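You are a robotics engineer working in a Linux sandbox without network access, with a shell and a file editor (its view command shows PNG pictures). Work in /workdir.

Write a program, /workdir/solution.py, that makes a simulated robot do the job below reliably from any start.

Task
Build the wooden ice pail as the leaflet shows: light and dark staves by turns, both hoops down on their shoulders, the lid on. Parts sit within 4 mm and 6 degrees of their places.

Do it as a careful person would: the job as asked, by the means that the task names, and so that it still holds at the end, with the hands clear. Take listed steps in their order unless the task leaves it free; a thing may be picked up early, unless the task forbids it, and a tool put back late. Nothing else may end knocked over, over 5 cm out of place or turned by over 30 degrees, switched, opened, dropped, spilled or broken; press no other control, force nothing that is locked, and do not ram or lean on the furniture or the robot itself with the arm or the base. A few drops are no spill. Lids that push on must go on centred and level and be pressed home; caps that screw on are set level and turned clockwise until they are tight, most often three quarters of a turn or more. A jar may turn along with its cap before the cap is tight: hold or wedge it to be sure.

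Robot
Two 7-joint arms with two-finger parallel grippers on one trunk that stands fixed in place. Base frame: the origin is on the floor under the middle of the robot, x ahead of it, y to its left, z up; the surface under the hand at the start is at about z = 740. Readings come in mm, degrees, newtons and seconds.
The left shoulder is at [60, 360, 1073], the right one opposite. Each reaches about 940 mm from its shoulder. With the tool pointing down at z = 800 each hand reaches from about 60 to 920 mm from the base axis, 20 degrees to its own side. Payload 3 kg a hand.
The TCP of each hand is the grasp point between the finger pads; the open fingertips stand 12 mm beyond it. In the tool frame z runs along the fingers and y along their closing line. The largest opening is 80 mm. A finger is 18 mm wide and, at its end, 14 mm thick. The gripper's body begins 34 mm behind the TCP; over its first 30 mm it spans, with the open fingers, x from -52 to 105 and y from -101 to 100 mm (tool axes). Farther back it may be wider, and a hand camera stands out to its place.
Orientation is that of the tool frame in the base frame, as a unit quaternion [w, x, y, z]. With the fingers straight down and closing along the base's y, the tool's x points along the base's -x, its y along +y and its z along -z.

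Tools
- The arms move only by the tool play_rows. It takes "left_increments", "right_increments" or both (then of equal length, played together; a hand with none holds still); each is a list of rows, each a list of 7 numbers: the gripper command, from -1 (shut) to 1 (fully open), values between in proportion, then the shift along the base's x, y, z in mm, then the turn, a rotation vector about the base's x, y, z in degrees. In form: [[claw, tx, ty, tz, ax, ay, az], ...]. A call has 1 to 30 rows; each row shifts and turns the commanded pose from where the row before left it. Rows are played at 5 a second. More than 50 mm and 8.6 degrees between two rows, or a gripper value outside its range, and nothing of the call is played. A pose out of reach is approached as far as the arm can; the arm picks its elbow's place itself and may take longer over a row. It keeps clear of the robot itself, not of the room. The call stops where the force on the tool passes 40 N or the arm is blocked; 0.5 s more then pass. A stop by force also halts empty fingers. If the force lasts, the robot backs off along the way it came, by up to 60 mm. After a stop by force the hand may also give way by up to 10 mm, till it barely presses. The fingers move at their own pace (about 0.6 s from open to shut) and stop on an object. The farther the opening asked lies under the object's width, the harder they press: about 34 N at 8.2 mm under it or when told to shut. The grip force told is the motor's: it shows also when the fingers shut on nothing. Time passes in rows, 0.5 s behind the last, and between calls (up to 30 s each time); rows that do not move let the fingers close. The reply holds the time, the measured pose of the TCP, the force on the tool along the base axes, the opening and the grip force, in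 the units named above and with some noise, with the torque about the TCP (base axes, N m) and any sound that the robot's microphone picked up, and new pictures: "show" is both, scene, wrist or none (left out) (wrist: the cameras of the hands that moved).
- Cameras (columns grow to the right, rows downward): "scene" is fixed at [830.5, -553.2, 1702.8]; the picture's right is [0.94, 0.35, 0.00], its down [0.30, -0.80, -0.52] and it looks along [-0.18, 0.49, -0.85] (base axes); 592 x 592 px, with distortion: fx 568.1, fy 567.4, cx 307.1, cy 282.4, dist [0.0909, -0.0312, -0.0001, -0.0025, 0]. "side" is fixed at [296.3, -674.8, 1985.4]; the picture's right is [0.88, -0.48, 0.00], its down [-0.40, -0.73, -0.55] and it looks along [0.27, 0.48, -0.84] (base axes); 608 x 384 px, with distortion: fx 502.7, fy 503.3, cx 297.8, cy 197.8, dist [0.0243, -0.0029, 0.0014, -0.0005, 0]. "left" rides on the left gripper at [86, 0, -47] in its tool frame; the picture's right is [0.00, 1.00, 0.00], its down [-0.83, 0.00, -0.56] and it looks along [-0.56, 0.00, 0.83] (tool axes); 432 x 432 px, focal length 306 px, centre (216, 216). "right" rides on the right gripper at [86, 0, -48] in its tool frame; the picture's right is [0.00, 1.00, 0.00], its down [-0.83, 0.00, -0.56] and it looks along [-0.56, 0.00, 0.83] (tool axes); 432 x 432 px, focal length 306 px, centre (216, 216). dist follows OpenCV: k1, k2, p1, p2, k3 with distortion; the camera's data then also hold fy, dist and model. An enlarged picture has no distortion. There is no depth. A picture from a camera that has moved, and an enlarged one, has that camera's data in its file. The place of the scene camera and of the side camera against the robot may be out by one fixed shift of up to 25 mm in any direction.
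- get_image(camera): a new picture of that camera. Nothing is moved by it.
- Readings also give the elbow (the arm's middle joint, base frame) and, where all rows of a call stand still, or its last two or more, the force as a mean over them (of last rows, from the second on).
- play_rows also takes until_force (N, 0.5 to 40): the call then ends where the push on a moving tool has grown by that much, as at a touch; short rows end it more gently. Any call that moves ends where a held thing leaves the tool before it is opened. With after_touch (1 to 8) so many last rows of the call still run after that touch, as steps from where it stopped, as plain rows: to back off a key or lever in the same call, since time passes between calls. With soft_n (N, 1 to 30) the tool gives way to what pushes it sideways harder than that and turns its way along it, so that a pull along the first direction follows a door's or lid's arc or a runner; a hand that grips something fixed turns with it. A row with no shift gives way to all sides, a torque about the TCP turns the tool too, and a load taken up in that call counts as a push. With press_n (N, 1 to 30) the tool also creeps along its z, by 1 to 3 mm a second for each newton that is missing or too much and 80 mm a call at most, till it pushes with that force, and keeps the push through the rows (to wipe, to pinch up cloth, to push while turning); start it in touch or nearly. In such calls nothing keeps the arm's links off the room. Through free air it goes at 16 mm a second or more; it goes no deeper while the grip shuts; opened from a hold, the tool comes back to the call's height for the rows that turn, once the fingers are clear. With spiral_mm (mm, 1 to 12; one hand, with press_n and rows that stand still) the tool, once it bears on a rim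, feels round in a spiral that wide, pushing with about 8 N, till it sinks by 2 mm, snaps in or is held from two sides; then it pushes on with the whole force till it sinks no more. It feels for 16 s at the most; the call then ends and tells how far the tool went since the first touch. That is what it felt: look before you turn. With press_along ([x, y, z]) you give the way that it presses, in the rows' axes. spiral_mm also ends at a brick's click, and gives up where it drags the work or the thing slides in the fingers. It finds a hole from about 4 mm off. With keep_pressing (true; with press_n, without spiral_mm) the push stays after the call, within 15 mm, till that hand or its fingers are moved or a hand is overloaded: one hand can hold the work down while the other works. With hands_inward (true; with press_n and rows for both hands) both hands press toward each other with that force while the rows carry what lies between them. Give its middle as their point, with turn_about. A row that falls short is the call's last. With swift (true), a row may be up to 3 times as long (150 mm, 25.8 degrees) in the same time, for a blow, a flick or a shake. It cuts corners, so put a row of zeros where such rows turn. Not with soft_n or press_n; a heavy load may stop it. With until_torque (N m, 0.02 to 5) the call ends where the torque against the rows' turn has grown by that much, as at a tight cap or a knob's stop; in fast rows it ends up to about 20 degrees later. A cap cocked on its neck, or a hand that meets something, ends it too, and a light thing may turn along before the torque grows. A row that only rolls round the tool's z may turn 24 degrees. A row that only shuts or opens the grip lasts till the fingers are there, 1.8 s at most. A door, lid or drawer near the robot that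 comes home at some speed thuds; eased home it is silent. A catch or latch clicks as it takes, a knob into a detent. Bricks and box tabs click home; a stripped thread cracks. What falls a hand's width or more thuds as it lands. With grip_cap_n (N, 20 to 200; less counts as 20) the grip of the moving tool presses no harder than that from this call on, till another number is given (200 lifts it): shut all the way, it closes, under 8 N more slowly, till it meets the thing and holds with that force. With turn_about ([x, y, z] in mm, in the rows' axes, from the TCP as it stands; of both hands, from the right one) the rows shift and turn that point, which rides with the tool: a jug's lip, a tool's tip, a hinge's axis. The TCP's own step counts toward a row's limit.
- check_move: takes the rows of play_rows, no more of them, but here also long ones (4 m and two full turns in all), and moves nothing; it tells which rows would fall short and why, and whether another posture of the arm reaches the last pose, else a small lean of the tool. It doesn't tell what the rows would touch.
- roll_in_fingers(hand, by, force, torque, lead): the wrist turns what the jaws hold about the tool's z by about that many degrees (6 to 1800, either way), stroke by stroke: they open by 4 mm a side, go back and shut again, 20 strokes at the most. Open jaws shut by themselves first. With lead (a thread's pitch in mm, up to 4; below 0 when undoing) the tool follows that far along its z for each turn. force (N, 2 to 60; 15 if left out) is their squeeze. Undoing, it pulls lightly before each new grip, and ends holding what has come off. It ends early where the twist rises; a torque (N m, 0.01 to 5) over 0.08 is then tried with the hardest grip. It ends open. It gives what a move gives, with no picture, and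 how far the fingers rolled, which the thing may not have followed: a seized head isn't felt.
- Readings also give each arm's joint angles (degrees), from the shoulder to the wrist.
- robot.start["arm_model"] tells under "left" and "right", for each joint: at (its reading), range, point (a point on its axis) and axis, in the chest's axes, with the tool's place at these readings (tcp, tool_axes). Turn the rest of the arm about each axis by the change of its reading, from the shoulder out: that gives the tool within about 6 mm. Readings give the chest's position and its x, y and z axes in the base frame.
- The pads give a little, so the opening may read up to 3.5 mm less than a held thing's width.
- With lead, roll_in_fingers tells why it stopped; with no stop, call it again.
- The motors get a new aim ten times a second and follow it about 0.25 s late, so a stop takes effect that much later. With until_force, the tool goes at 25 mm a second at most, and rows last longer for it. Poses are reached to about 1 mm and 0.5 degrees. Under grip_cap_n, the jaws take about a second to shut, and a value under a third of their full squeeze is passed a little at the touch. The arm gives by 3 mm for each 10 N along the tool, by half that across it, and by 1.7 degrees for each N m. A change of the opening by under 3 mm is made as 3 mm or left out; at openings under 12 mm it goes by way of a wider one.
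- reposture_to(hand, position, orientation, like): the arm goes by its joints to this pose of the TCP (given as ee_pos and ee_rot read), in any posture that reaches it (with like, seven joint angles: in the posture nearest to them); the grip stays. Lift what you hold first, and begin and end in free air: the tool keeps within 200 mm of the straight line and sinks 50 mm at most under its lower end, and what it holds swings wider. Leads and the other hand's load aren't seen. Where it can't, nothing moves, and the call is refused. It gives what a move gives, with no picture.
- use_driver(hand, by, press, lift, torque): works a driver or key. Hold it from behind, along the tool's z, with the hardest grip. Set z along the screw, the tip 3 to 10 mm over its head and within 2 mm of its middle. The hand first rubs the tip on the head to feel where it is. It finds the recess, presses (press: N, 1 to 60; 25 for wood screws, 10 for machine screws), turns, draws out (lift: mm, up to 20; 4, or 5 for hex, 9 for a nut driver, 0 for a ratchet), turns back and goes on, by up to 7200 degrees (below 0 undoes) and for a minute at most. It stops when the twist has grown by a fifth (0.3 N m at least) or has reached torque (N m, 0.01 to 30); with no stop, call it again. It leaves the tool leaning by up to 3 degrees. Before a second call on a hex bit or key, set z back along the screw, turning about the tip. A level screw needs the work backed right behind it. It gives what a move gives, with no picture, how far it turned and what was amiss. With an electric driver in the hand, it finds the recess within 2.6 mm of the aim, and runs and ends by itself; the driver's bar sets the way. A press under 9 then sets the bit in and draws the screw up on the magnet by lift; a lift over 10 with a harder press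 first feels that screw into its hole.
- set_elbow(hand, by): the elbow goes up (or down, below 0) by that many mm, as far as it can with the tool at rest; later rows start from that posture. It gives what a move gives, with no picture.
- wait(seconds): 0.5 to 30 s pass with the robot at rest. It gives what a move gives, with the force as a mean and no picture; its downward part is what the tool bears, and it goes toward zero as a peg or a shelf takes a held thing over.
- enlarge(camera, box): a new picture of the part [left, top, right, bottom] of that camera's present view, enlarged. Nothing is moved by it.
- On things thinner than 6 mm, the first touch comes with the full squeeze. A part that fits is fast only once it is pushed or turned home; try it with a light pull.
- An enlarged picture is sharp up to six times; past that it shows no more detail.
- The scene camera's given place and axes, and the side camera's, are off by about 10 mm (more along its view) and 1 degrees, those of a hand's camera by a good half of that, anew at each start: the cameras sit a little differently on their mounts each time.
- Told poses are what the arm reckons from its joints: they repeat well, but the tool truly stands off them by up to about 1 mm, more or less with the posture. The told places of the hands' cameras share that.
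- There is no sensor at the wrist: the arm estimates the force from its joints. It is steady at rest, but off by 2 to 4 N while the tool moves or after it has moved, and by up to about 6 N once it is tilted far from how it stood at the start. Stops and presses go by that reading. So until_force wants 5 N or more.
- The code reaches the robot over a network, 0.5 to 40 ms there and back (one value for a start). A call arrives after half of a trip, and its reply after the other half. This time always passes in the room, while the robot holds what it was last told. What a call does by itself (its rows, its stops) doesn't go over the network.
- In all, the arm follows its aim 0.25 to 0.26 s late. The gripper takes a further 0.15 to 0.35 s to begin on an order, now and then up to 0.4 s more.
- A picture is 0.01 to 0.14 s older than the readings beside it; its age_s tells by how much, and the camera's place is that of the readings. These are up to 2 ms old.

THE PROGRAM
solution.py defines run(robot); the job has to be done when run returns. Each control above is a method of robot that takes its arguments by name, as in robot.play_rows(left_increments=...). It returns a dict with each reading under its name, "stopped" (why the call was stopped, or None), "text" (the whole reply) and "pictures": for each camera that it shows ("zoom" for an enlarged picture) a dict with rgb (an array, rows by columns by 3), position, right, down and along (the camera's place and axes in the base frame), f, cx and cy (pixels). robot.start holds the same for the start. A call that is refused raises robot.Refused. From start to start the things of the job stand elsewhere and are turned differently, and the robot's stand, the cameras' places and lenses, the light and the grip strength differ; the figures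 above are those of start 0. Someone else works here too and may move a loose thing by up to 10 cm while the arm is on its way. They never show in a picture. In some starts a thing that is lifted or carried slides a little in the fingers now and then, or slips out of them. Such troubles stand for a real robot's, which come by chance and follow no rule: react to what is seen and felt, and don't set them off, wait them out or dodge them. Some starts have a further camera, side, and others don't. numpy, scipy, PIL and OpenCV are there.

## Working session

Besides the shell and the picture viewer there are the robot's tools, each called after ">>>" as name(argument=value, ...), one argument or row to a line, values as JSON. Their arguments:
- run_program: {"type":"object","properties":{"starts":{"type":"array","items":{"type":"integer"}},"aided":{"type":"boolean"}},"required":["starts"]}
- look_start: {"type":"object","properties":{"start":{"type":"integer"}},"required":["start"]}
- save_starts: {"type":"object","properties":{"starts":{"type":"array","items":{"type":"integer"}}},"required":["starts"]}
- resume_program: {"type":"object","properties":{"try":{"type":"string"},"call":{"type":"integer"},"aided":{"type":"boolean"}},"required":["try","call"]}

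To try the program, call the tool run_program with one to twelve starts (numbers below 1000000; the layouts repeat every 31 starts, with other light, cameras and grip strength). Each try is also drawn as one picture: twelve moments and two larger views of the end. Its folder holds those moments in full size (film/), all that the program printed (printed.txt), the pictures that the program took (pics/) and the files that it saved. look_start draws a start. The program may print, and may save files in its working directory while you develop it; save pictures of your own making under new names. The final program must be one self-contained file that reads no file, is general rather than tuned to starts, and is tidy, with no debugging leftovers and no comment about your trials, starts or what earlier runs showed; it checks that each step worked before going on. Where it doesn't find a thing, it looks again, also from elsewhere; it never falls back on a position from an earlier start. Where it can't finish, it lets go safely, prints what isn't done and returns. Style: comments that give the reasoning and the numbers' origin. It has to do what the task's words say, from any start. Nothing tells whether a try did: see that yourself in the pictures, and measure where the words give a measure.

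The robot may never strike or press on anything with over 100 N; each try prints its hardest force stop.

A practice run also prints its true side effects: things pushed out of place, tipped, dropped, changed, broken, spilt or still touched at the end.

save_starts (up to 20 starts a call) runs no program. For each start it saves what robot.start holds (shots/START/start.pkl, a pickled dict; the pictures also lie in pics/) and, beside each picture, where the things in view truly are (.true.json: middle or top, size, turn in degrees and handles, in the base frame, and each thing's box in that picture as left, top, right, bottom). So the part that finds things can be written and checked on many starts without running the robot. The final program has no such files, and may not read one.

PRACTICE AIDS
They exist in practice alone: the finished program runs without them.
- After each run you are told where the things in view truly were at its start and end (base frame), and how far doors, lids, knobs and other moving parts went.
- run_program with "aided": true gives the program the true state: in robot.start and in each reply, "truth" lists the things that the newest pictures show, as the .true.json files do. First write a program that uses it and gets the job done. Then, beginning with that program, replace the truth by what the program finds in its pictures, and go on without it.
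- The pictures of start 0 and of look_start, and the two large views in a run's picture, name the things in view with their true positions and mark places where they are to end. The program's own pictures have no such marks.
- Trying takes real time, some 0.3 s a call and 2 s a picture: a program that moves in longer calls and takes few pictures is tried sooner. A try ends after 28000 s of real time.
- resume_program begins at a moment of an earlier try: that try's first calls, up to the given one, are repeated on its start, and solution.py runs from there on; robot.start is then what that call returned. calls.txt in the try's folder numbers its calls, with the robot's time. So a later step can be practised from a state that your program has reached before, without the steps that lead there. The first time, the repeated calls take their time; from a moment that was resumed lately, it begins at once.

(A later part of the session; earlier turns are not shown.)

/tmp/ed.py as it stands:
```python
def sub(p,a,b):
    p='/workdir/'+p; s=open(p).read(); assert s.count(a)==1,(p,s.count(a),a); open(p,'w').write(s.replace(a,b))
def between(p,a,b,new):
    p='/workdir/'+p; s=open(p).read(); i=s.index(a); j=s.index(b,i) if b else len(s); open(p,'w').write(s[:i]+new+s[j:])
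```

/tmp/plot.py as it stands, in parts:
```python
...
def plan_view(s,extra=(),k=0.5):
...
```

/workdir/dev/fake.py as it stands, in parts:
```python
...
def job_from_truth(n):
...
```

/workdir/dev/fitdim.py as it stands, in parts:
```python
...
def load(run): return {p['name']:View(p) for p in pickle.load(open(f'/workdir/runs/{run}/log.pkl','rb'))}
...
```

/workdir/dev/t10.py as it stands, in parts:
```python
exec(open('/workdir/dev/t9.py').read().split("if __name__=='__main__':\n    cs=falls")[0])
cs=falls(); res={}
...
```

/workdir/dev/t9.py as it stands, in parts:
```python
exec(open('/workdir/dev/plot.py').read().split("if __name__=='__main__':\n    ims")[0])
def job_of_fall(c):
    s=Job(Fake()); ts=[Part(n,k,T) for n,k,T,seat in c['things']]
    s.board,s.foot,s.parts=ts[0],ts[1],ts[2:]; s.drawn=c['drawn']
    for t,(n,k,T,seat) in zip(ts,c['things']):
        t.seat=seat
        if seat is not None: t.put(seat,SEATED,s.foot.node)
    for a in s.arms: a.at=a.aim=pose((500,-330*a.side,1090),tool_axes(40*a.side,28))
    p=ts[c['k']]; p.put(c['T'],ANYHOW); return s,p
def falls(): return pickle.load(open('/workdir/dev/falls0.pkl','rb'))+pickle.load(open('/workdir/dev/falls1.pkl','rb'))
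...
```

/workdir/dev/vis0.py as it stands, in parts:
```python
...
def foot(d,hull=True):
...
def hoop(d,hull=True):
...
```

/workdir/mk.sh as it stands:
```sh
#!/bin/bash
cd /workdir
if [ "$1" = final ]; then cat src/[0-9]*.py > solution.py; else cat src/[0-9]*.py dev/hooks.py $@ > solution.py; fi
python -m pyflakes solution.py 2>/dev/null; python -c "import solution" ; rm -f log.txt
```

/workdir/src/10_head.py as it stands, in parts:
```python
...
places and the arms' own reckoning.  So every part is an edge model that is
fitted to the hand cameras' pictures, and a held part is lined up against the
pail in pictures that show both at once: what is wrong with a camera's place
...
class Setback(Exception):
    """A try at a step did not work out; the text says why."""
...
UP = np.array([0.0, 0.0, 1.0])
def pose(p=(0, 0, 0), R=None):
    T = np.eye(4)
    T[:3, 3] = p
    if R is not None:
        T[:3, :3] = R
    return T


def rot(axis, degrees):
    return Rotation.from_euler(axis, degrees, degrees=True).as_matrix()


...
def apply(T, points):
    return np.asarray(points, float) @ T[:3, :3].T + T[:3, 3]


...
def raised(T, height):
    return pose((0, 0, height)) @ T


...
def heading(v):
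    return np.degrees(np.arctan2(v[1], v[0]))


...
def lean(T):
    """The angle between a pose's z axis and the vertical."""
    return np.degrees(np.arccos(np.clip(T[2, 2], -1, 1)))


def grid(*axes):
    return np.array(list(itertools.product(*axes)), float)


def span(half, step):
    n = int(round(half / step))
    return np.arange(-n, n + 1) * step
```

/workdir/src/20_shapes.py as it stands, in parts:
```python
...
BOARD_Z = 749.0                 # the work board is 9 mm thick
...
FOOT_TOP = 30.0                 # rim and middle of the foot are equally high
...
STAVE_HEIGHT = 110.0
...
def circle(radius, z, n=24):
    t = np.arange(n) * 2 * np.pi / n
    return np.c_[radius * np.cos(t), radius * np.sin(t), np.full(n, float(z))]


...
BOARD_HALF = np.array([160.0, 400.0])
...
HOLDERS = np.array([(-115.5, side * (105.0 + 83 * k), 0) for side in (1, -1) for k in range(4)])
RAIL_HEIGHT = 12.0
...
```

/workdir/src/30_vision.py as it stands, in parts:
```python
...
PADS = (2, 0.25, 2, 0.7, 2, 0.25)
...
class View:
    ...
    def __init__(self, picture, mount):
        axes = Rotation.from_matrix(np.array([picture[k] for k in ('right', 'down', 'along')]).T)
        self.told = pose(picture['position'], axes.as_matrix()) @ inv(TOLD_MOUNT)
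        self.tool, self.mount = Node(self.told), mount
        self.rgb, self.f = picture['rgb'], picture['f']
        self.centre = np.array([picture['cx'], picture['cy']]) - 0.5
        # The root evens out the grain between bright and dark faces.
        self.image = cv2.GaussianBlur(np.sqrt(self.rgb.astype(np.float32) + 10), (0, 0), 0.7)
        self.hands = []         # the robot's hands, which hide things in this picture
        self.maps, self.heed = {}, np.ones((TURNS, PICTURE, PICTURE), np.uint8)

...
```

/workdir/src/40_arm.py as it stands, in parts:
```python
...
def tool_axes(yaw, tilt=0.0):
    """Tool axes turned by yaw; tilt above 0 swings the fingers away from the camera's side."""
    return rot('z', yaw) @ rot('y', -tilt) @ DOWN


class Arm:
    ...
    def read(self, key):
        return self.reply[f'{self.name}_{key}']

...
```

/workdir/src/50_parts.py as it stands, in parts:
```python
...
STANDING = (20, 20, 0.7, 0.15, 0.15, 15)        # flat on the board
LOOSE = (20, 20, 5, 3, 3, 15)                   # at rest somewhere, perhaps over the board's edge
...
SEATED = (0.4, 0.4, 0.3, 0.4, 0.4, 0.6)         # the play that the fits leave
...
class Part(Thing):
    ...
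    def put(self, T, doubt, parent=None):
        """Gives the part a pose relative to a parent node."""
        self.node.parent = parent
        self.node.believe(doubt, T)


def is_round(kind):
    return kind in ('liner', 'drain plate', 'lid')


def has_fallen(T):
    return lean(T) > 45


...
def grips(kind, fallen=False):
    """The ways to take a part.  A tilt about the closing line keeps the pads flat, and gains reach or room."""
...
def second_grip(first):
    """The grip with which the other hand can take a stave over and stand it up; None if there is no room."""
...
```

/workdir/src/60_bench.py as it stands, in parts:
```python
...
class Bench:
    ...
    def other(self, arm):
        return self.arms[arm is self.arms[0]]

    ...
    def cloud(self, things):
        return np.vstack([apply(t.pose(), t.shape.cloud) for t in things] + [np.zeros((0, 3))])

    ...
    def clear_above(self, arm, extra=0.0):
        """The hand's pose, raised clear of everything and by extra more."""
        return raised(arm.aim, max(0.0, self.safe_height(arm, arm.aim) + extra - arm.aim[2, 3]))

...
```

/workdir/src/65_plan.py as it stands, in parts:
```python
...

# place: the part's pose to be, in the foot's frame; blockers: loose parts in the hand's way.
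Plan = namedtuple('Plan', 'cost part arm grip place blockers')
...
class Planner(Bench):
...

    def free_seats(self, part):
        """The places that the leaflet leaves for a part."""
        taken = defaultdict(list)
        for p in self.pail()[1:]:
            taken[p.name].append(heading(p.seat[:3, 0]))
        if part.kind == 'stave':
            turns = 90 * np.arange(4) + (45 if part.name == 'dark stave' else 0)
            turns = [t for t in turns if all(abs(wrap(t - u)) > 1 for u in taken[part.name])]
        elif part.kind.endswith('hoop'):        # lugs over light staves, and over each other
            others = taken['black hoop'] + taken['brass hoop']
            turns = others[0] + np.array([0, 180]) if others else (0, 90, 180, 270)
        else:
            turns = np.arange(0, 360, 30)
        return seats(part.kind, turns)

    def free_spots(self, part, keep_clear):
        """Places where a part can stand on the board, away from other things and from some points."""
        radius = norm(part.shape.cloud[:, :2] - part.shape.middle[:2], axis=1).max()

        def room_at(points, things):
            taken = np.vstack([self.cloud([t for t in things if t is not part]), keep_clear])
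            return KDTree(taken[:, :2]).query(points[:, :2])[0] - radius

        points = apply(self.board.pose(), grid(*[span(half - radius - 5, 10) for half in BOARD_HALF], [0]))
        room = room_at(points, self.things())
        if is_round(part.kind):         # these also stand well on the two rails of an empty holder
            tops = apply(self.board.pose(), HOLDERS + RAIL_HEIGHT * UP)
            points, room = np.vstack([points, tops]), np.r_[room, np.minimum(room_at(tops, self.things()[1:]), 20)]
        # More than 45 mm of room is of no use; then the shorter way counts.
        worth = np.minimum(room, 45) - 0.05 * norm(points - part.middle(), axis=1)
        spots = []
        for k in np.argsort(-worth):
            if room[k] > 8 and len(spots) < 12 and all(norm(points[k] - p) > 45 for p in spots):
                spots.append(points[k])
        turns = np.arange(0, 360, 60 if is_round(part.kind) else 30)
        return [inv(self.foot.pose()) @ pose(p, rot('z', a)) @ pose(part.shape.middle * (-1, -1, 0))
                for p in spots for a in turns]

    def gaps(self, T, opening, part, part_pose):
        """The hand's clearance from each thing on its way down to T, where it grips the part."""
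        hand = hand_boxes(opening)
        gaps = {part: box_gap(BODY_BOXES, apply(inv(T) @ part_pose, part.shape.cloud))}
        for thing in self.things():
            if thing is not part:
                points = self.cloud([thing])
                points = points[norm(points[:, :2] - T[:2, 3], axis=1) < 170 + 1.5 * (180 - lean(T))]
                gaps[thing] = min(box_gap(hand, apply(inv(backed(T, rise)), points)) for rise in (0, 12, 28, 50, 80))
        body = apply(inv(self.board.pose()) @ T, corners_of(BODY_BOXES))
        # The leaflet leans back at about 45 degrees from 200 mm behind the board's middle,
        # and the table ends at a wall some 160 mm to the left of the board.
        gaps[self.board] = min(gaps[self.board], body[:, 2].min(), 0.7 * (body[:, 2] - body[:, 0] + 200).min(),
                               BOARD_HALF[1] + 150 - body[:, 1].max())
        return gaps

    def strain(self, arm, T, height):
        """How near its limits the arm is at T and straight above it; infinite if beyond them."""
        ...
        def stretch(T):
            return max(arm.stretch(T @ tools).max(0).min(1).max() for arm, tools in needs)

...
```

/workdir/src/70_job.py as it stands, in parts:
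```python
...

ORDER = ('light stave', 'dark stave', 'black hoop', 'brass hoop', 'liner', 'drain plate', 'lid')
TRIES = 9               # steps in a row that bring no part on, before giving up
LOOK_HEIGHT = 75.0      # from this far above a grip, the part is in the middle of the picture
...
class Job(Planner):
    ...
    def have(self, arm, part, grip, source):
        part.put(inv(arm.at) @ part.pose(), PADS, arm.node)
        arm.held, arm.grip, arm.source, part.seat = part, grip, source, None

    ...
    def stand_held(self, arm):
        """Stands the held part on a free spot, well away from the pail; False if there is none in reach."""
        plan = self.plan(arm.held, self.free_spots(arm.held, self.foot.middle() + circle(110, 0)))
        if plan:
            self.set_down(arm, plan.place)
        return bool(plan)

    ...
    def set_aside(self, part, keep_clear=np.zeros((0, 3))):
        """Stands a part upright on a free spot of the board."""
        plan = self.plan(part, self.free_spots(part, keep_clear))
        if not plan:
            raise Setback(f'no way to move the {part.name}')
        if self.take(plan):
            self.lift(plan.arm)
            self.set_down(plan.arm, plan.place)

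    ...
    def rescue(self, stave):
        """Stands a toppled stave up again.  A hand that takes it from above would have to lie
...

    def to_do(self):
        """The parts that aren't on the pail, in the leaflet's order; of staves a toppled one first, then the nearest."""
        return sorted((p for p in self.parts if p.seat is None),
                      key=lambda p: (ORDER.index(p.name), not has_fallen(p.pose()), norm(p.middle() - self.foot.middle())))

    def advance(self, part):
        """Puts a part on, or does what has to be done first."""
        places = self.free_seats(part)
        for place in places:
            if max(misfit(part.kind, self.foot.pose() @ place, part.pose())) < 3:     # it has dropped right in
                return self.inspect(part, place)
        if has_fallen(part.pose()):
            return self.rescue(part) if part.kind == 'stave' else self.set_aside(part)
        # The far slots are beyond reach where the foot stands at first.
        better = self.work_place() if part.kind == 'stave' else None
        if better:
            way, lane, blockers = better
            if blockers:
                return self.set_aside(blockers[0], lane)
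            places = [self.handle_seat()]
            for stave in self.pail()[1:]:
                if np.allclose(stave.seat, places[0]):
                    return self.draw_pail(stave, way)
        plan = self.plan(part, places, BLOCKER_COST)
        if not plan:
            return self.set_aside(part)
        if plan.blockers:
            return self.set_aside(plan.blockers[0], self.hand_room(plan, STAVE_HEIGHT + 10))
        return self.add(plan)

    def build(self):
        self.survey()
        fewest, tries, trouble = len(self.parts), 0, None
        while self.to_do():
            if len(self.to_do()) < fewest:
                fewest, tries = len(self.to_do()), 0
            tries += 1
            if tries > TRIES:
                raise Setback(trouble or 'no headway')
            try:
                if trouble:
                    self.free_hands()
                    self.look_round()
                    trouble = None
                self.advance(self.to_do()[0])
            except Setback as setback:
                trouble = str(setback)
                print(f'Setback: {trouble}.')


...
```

```bash
cd /workdir && cp -r src /tmp/src_bak4 && cat > /tmp/e1.py <<'EOF'
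exec(open('/tmp/ed.py').read())
between('src/65_plan.py','    def free_spots(','    def gaps(','''    def free_spots(self, part, keep_clear):
        """Places where a part can stand, away from other things and from some points."""
        radius = norm(part.shape.cloud[:, :2] - part.shape.middle[:2], axis=1).max()

        def room_at(points, things):
            things = [t for t in things if t is not part]
            # The middles count too, so that nothing is stood inside a hoop.
            taken = np.vstack([self.cloud(things), keep_clear] + [t.middle() for t in things])
            return KDTree(taken[:, :2]).query(points[:, :2])[0] - radius

        points = apply(self.board.pose(), grid(*[span(half - radius - 5, 10) for half in BOARD_HALF], [0]))
        room = room_at(points, self.things())
        if is_round(part.kind):         # these also stand well on the two rails of an empty holder
            tops = apply(self.board.pose(), HOLDERS + RAIL_HEIGHT * UP)
            points, room = np.vstack([points, tops]), np.r_[room, np.minimum(room_at(tops, self.things()[1:]), 20)]
        # More than 45 mm of room is of no use; then the shorter way counts.
        worth = np.minimum(room, 45) - 0.05 * norm(points - part.middle(), axis=1)
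        spots = []
        for k in np.argsort(-worth):
            if (room[k] > 8 and len(spots) < (30 if part.kind == 'stave' else 12)
                    and all(norm(points[k] - p) > 45 for p in spots)):
                spots.append(points[k])
        return self.places_at(part, spots)

    def places_at(self, part, spots):
        turns = np.arange(0, 360, 60 if is_round(part.kind) else 30)
        return [inv(self.foot.pose()) @ pose(p, rot('z', a)) @ pose(part.shape.middle * (-1, -1, 0))
                for p in spots for a in turns]

    def handy(self, stave, places):
        """Those of the places from which one arm can bring a stave to a free seat."""
        ways = np.array([grip.T for grip in grips('stave') if grip.dislike < 6])

        def reached(places):
            tools = self.foot.pose() @ np.reshape(places, (-1, 1, 4, 4)) @ ways
            return np.stack([np.maximum(arm.stretch(tools), arm.stretch(raised(tools, STAVE_HEIGHT + 20))) < 705
                             for arm in self.arms], axis=1)

        good = reached(places) & reached(self.free_seats(stave)).any(0)
        return [place for place, g in zip(places, good) if g.any()]

    def plan_aside(self, part, keep_clear):
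        """The way to stand a part on a free spot, or None."""
        choices = [self.free_spots(part, keep_clear)]
        if part.kind == 'stave':
            # The middle of the foot is always free, and both arms reach it.
            middle = self.places_at(part, [self.foot.pose()[:3, 3] + FOOT_TOP * UP])
            choices = [self.handy(part, choices[0]), middle if part is self.to_do()[0] else []] + choices
        return next(filter(None, (self.plan(part, places) for places in choices)), None)

''')
sub('src/65_plan.py','''    def free_seats(self, part):''','''    def to_do(self):
        """The parts that aren't on the pail, in the leaflet's order; of staves a toppled one first, then the nearest."""
        def turn(part):
            held = any(arm.held is part for arm in self.arms)
            return ORDER.index(part.name), not held, not has_fallen(part.pose()), norm(part.middle() - self.foot.middle())

        return sorted((p for p in self.parts if p.seat is None), key=turn)

    def free_seats(self, part):''')
sub('src/65_plan.py','''# place: the part's pose to be''','''ORDER = ('light stave', 'dark stave', 'black hoop', 'brass hoop', 'liner', 'drain plate', 'lid')
# place: the part's pose to be''')
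sub('src/70_job.py','''ORDER = ('light stave', 'dark stave', 'black hoop', 'brass hoop', 'liner', 'drain plate', 'lid')
TRIES = 9  ''','''TRIES = 14 ''')
between('src/70_job.py','    def to_do(self):','    def advance(','')
sub('src/70_job.py','''        """Stands the held part on a free spot, well away from the pail; False if there is none in reach."""
        plan = self.plan(arm.held, self.free_spots(arm.held, self.foot.middle() + circle(110, 0)))
''','''        """Stands the held part on a free spot, clear of the hands' work at the pail; False if there is none."""
        plan = self.plan_aside(arm.held, self.foot.middle() + circle(100, 0))
''')
sub('src/70_job.py','''        plan = self.plan(part, self.free_spots(part, keep_clear))
        if not plan:''','''        if part.kind == 'stave' and has_fallen(part.pose()):
            return self.rescue(part)
        plan = self.plan_aside(part, keep_clear)
        if not plan:''')
sub('src/70_job.py','''            return self.rescue(part) if part.kind == 'stave' else self.set_aside(part)''','''            return self.set_aside(part)''')
EOF
python /tmp/e1.py && ./mk.sh && cat dev/lib.py | head -20 && cat > dev/t11.py <<'EOF'
exec(open('/workdir/dev/t9.py').read().split("if __name__=='__main__':\n    cs=falls")[0])
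OUT=[]
def _take(s,pl):
    a=pl.arm; a.at=a.aim=pl.part.pose()@pl.grip.T; s.have(a,pl.part,pl.grip,a.aim); OUT.append('%s:%s%.0f'%(pl.part.name[:2],a.name[0],pl.cost)); return True
def _lift(s,a): a.at=a.aim=s.clear_above(a)
def _down(s,a,place):
    p=a.held; p.put(s.foot.pose()@place,LOOSE); a.held=None; OUT.append('<%.0f %.0f%s>'%(*p.middle()[:2],' MID' if p.pose()[2,3]>BOARD_Z+25 else ''))
    a.at=a.aim=pose((500,-330*a.side,1090),tool_axes(40*a.side,28))
def _over(s,a):
    st,t,g=a.held,s.other(a),second_grip(a.grip); half=lean(inv(g.T)@a.grip.T)/2
    t.at=t.aim=pose((s.board.middle()[0]-110,0,960),tool_axes(90*t.side,half)); st.put(inv(g.T),PADS,t.node); t.held,t.grip,a.held=st,g,None; OUT.append('over'); return t
def _add(s,pl):
    pl.part.put(pl.place,SEATED,s.foot.node); pl.part.seat=pl.place; OUT.append('+%s%s%.0f'%(pl.part.name[:2],pl.arm.name[0].upper(),pl.cost))
def _draw(s,st,way):
    if not s.plan(st,[st.seat]): raise Setback('no hold')
    s.foot.put(way[-1],STANDING); s.drawn=True; OUT.append('draw')
Job.take,Job.lift,Job.set_down,Job.hand_over,Job.add,Job.draw_pail=_take,_lift,_down,_over,_add,_draw
def go(s,until=lambda:False):
    OUT.clear(); n=0; few=99
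    try:
        while s.to_do() and not until():
            if len(s.to_do())<few: few,n=len(s.to_do()),0
            n+=1
            if n>8: raise Setback('no headway')
            s.advance(s.to_do()[0])
    except Setback as e: OUT.append('FAIL '+str(e))
    return ' '.join(OUT)
if __name__=='__main__':
    cs=falls()
    for i in [int(a) for a in sys.argv[2:]] or range(int(sys.argv[1]),len(cs),2):
        s,p=job_of_fall(cs[i]); t=time.time()
        print(i,go(s,lambda:p.seat is not None),'%.0fs'%(time.time()-t),flush=True)
EOF
export OMP_NUM_THREADS=1; (timeout 560 python dev/t11.py 0 > /tmp/t11_0.txt 2>&1 &  timeout 560 python dev/t11.py 1 > /tmp/t11_1.txt 2>&1; wait); cat /tmp/t11_?.txt | sort -n | head -80
```

```text
import glob,pickle,time,sys,os
sys.path.insert(0,'/workdir')
exec(compile(''.join(open(f).read() for f in sorted(glob.glob('/workdir/src/[0-9]*.py'))),'src','exec'))
from mont import mont
np.set_printoptions(precision=2,suppress=True,linewidth=150)
def overlay(view,things,others=(),k=2,matches=None):
    im=cv2.resize(view.rgb,None,fx=k,fy=k,interpolation=cv2.INTER_CUBIC)
    for t in things:
        e=view.edges_of(t,others)
        if len(e[0])<3: continue
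        m=Match(view,t,e,2,1)
        u=view.pixels(apply(inv(view.camera())@t.pose(),e[0]))
        for p,h in zip(u,m.hits):
            cv2.circle(im,tuple(int(round(v*16)) for v in (p+0.5)*k-0.5),16,(0,255,0) if h else (255,0,0),-1,cv2.LINE_AA,4)
    return im
0 li:l0 <650 -68> FAIL no way to move the liner 4s
1 li:l0 <720 242> li:l16 over <760 -278> +liR0 6s
2 li:l30 over <760 -278> +liR0 4s
3 li:l14 over <691 -288> +liR22 4s
4 da:r7 over <711 242> +daR1 +daL2 4s
5 da:r19 over <711 242> +daL2 3s
6 dr:r1 <625 77> da:r14 over <711 242> +daL2 8s
7 FAIL no way to move the brass hoop 3s
8 li:l11 over <687 -287> +liL0 draw +liR2 5s
9 li:l-0 over <687 -287> +liR2 3s
10 li:l2 over <687 -287> +liR5 3s
11 li:l14 over <674 113> +liL7 3s
12 da:r2 over <705 202> +daR1 +daL2 3s
13 dr:r1 <618 89> da:r6 over <705 172> +daL2 8s
14 dr:r1 <614 -121> da:r-0 over <705 202> +daL5 9s
15 da:l10 over <687 -287> +daR6 3s
16 li:r7 over <606 -39> +liL5 5s
17 li:l18 over <680 -353> +liR0 3s
18 li:l40 over <680 -353> +liR0 2s
19 li:l0 <633 191> li:l30 over <680 -353> +liR2 8s
20 da:l18 over <680 -353> +daR1 +daR1 2s
21 da:r-0 over <689 207> +daR1 +daL5 4s
22 da:r7 over <689 207> +daL5 4s
23 da:r16 over <696 156> +daR45 3s
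24 li:r27 over <738 73> +liR20 5s
25 li:l5 over <729 -327> +liR1 4s
26 li:r7 over <748 193> +liL7 4s
27 li:l-0 over <729 -327> +liR3 4s
28 da:r19 over <748 143> +daR1 +daL3 4s
29 da:r3 over <748 193> +daL3 3s
30 da:r0 over <729 243> +daL3 3s
31 FAIL no way to move the brass hoop 2s
32 li:l17 over <710 -308> +liL2 draw +liR0 5s
33 li:l2 over <710 -308> +liR0 4s
34 li:l12 over <710 -308> +liR0 4s
35 FAIL no way to take the toppled light stave 3s
36 da:r14 over <750 182> +daR1 +daL2 3s
37 da:r0 over <711 152> +daL2 2s
38 da:r-0 over <680 112> +daL5 4s
39 da:r6 over <680 112> +daR39 4s
40 li:r9 over <640 -68> +liR15 5s
41 li:l1 <791 212> li:l2 over <801 -288> +liL2 +liR5 8s
42 li:r22 over <691 262> +liL7 4s
43 li:l0 over <670 122> +liL35 3s
44 FAIL no way to take the toppled dark stave 2s
45 da:r6 over <681 312> +daR1 +daL2 4s
46 da:r0 <761 -128> da:r5 over <681 312> +daR8 da:l0 <681 102> +daR37 8s
47 da:r2 over <691 262> +daL6 4s
48 li:l17 over <650 12> +liL6 4s
49 li:l26 over <600 -68> +liR4 4s
50 FAIL no way to take the toppled light stave 0s
51 FAIL no way to take the toppled light stave 3s
52 da:r0 <680 -308> da:r24 over <700 242> +daL2 7s
53 da:r0 <660 -338> da:r2 over <680 292> +daL2 8s
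54 FAIL no way to take the toppled dark stave 0s
55 da:r-0 over <680 292> +daL7 4s
56 li:l7 over <676 44> +liL39 5s
57 li:l1 over <734 -189> +liL1 +liR7 3s
58 li:l13 over <734 -189> +liR7 3s
59 li:l16 over <706 -148> +liL36 4s
60 FAIL no way to take the toppled dark stave 3s
61 da:r38 over <752 340> +daL1 4s
62 da:r13 over <752 340> +daL0 4s
63 da:r9 over <752 340> +daL7 3s
64 li:l22 over <716 -308> +liL2 draw +liR0 6s
65 li:l31 over <716 -308> +liR0 4s
66 da:r0 <796 -276> da:r0 <707 -368> dr:r1 <634 76> li:r7 over <706 252> +liL6 17s
67 FAIL no way to take the toppled light stave 3s
68 FAIL no way to take the toppled dark stave 3s
69 da:r0 <707 -338> da:r-0 over <706 252> +daL3 8s
70 da:r2 over <706 252> +daL6 4s
71 da:r38 over <706 252> +daL2 4s
72 li:l16 over <610 12> +liL3 5s
73 li:l2 over <691 -288> +liR1 3s
74 li:r10 over <710 182> +liL7 3s
75 li:l2 over <691 -288> +liR22 4s
76 da:r12 over <710 182> +daL1 4s
77 da:r5 over <690 232> +daL2 4s
78 da:r12 over <710 182> +daL2 4s
79 da:r-0 over <700 132> +daR23 4s
```

```bash
cd /workdir && cat /tmp/t11_?.txt | sort -n | wc -l; cat /tmp/t11_?.txt | sort -n | grep -E "FAIL|MID"; cat dev/plot.py
```

```text
248
0 li:l0 <650 -68> FAIL no way to move the liner 4s
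7 FAIL no way to move the brass hoop 3s
31 FAIL no way to move the brass hoop 2s
35 FAIL no way to take the toppled light stave 3s
44 FAIL no way to take the toppled dark stave 2s
50 FAIL no way to take the toppled light stave 0s
51 FAIL no way to take the toppled light stave 3s
54 FAIL no way to take the toppled dark stave 0s
60 FAIL no way to take the toppled dark stave 3s
67 FAIL no way to take the toppled light stave 3s
68 FAIL no way to take the toppled dark stave 3s
105 FAIL no way to take the toppled light stave 2s
108 FAIL no way to take the toppled dark stave 2s
123 li:l0 over <724 23 MID> +liL13 4s
143 FAIL no way to take the toppled dark stave 3s
147 FAIL no way to take the toppled light stave 4s
156 FAIL no way to take the toppled dark stave 2s
170 FAIL no way to take the toppled light stave 4s
188 FAIL no way to take the toppled dark stave 3s
191 da:r9 over <691 -79 MID> +daR2 4s
193 FAIL no way to take the toppled light stave 1s
exec(open('/workdir/dev/fake.py').read())
def plan_view(s,extra=(),k=0.5):
    B=inv(s.board.pose()); im=np.full((int(520*k),int(1000*k),3),255,np.uint8)
    px=lambda P:np.c_[(500-P[:,1])*k,(260-P[:,0])*k].astype(np.int32)
    col={'board':(200,200,200),'foot':(150,100,50),'light stave':(230,180,90),'dark stave':(90,50,20),'black hoop':(0,0,0),'brass hoop':(200,170,0),'liner':(100,100,220),'drain plate':(100,200,200),'lid':(200,100,100)}
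    for t in s.things():
        for c in t.shape.corners[::-1] if t is s.board else t.shape.corners:
            P=px(apply(B@t.pose(),c)); h=cv2.convexHull(P)
            cv2.fillConvexPoly(im,h,col.get(t.name,(255,0,255)) if len(c)>4 else (235,235,235))
    for P,c in extra:
        for p in px(apply(B,P)): cv2.circle(im,tuple(int(v) for v in p),1,c,-1)
    return im
if __name__=='__main__':
    ims=[plan_view(job_from_truth(n)) for n in range(12)]
    im=np.vstack([np.hstack(ims[i:i+3]) for i in range(0,12,3)]); cv2.imwrite('/workdir/v/a.png',im[...,::-1])
```

```bash
cd /workdir && cat > /tmp/p1.py <<'EOF'
exec(open('/workdir/dev/t11.py').read().split("if __name__=='__main__':\n    cs=falls()\n    for i in [int")[0])
cs=falls(); ims=[]
for i in [0,7,31,35,44,50,51,54,60,67,68,105,108,143,147,156,170,188,193]:
    s,p=job_of_fall(cs[i]); im=plan_view(s,[(s.cloud([p])[::4],(255,0,0))],0.55)
    cv2.putText(im,'%d lean %.0f z%.0f'%(i,lean(p.pose()),p.middle()[2]),(5,15),0,0.5,(0,0,255)); ims.append(im)
ims+= [ims[0]*0]*2
cv2.imwrite('/workdir/v/a.png',np.vstack([np.hstack(ims[i:i+3]) for i in range(0,21,3)])[...,::-1])
EOF
python /tmp/p1.py
```

```text
(no output)
```

View /workdir/v/a.png

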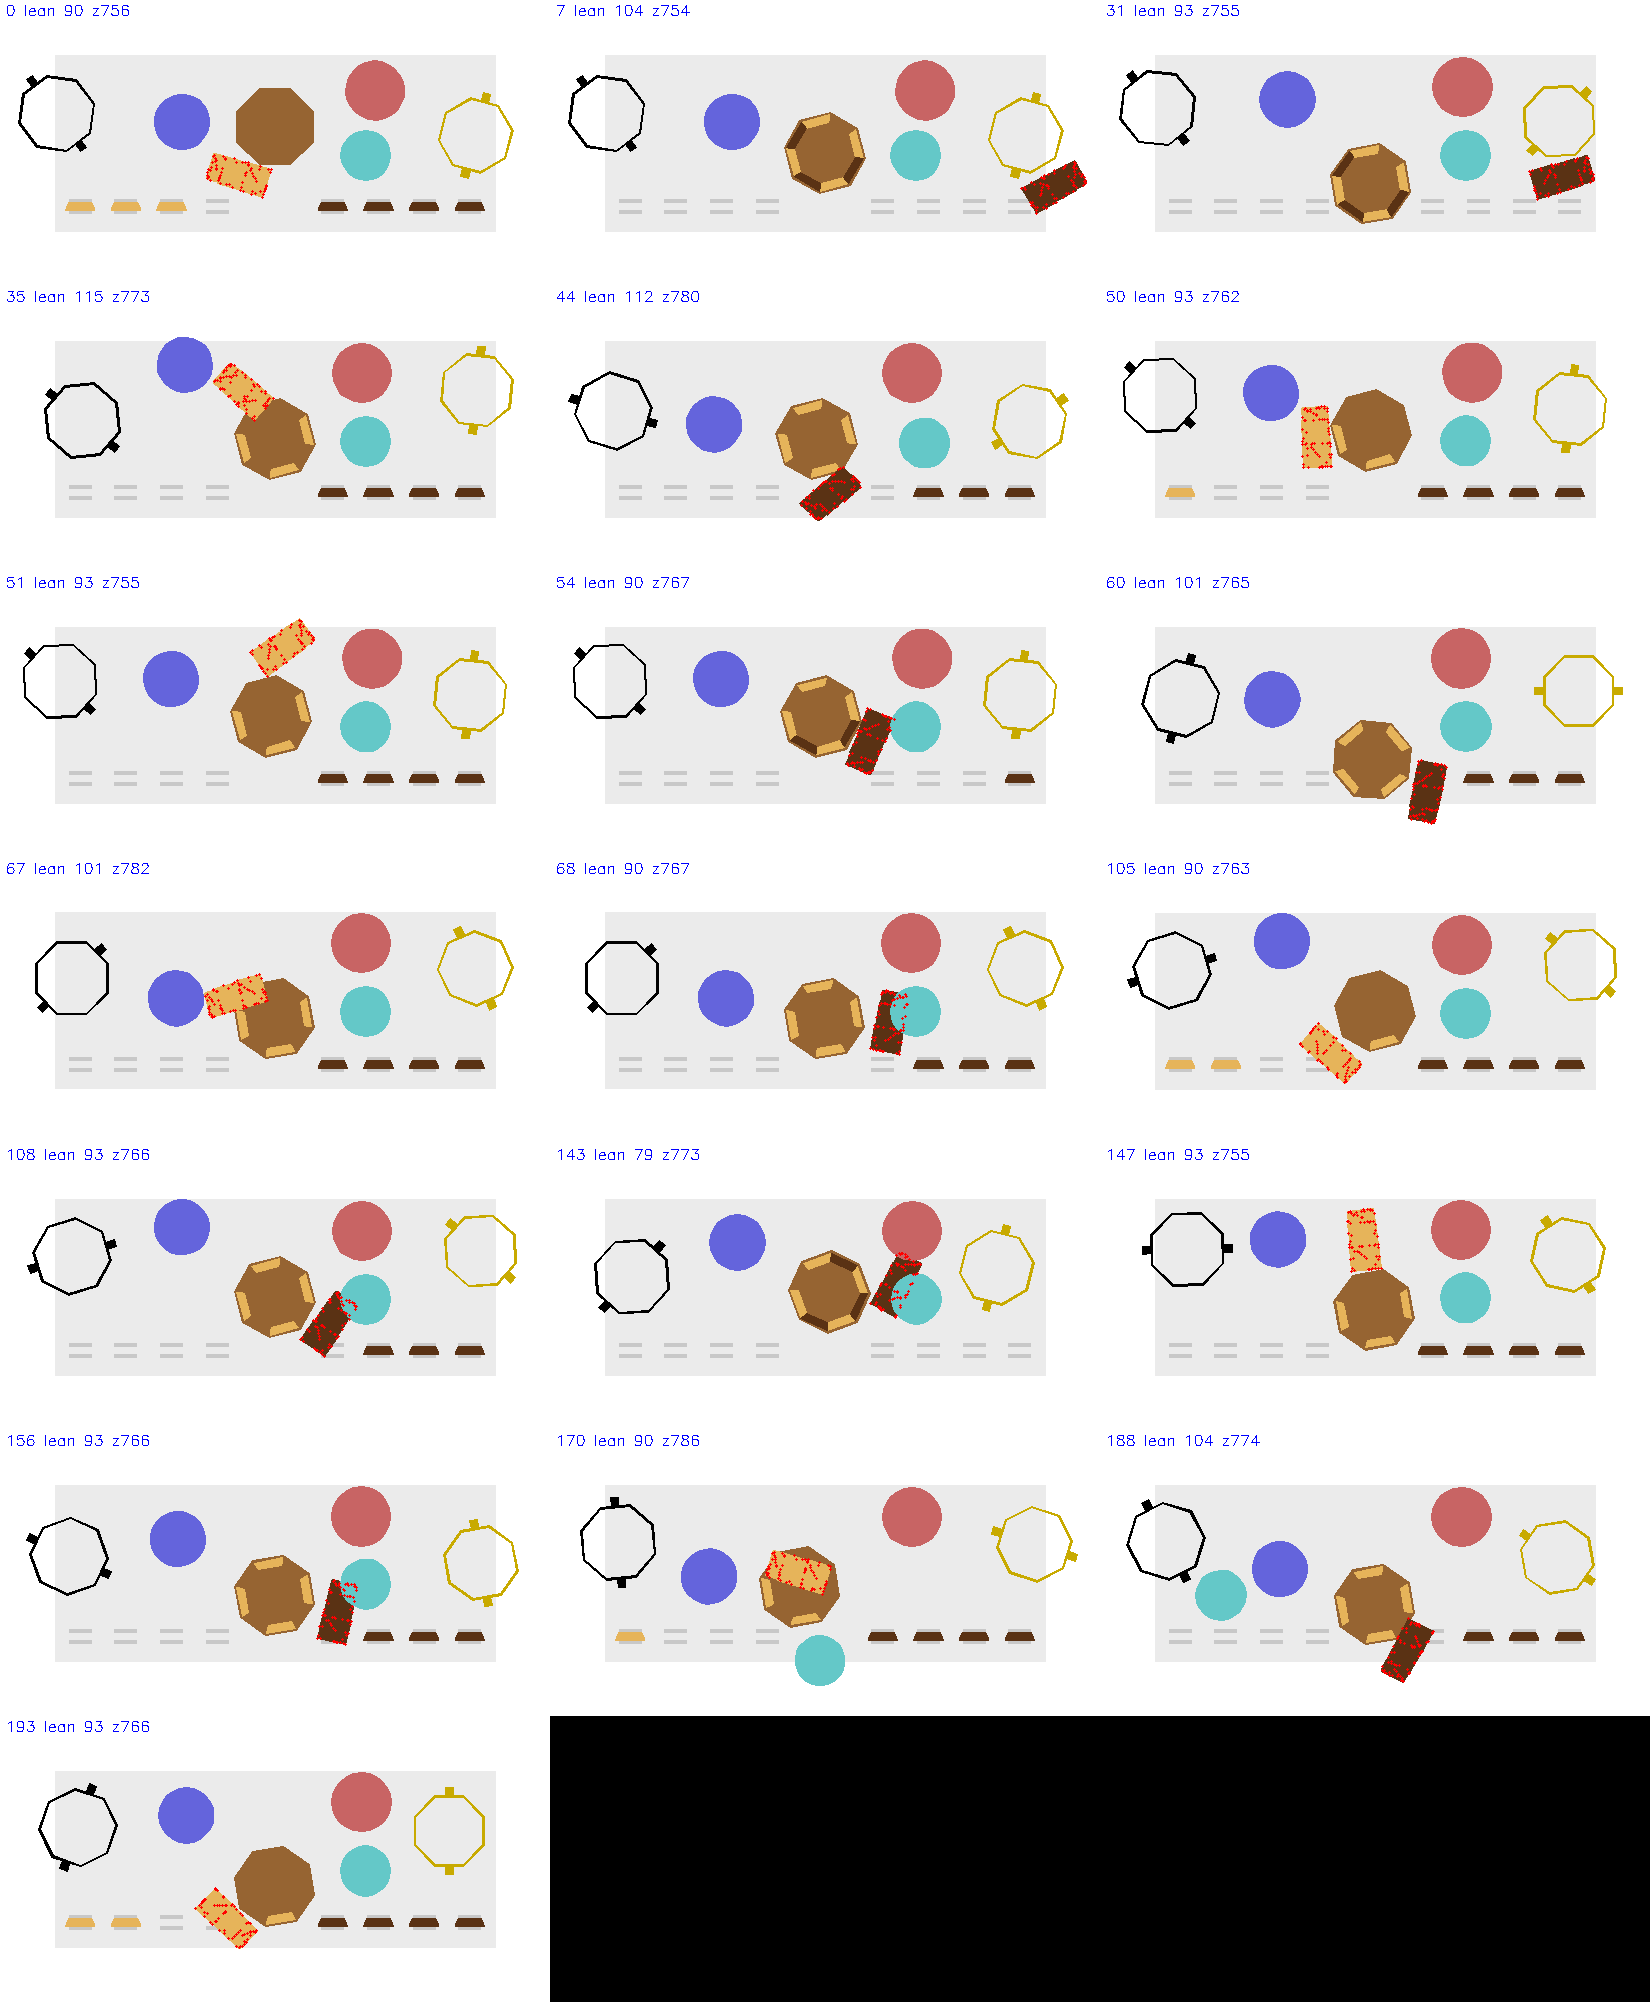

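```bash
cd /workdir && cat > /tmp/p2.py <<'EOF'
exec(open('/workdir/dev/fake.py').read())
ims=[]
for n in range(0,31,2):
    st=pickle.load(open(f'/workdir/shots/{n}/start.pkl','rb')); p=st['pictures']['scene']; s=job_from_truth(n)
    # top-down rectification at table height, board frame
    k=0.4; xs,ys=np.meshgrid(np.arange(-350,400,1/k),np.arange(-700,700,1/k),indexing='ij')
    W=apply(s.board.pose(),np.c_[-xs.ravel()+50,-ys.ravel(),np.full(xs.size,-9)])
    R=np.array([p['right'],p['down'],p['along']]); X=(W-p['position'])@R.T
    K=np.array([[p['f'],0,p['cx']],[0,p.get('fy',p['f']),p['cy']],[0,0,1.]])
    u=cv2.projectPoints(X,np.zeros(3),np.zeros(3),K,np.array(p.get('dist',[0]*5),float))[0][:,0].reshape(*xs.shape,2).astype(np.float32)
    im=cv2.remap(p['rgb'],u[...,0],u[...,1],cv2.INTER_LINEAR)
    for x in (-160,-200,-240): r=int((350+50-x)*k); im[r,::6]=(255,0,0)
    cv2.putText(im,'%d x%.0f y%.0f a%.0f'%(n,*s.board.middle()[:2],heading(s.board.pose()[:3,0])),(5,15),0,0.5,(255,255,0)); ims.append(im)
cv2.imwrite('/workdir/v/a.png',np.vstack([np.hstack(ims[i:i+3]) for i in range(0,15,3)])[...,::-1])
EOF
python /tmp/p2.py
```

```text
(no output)
```

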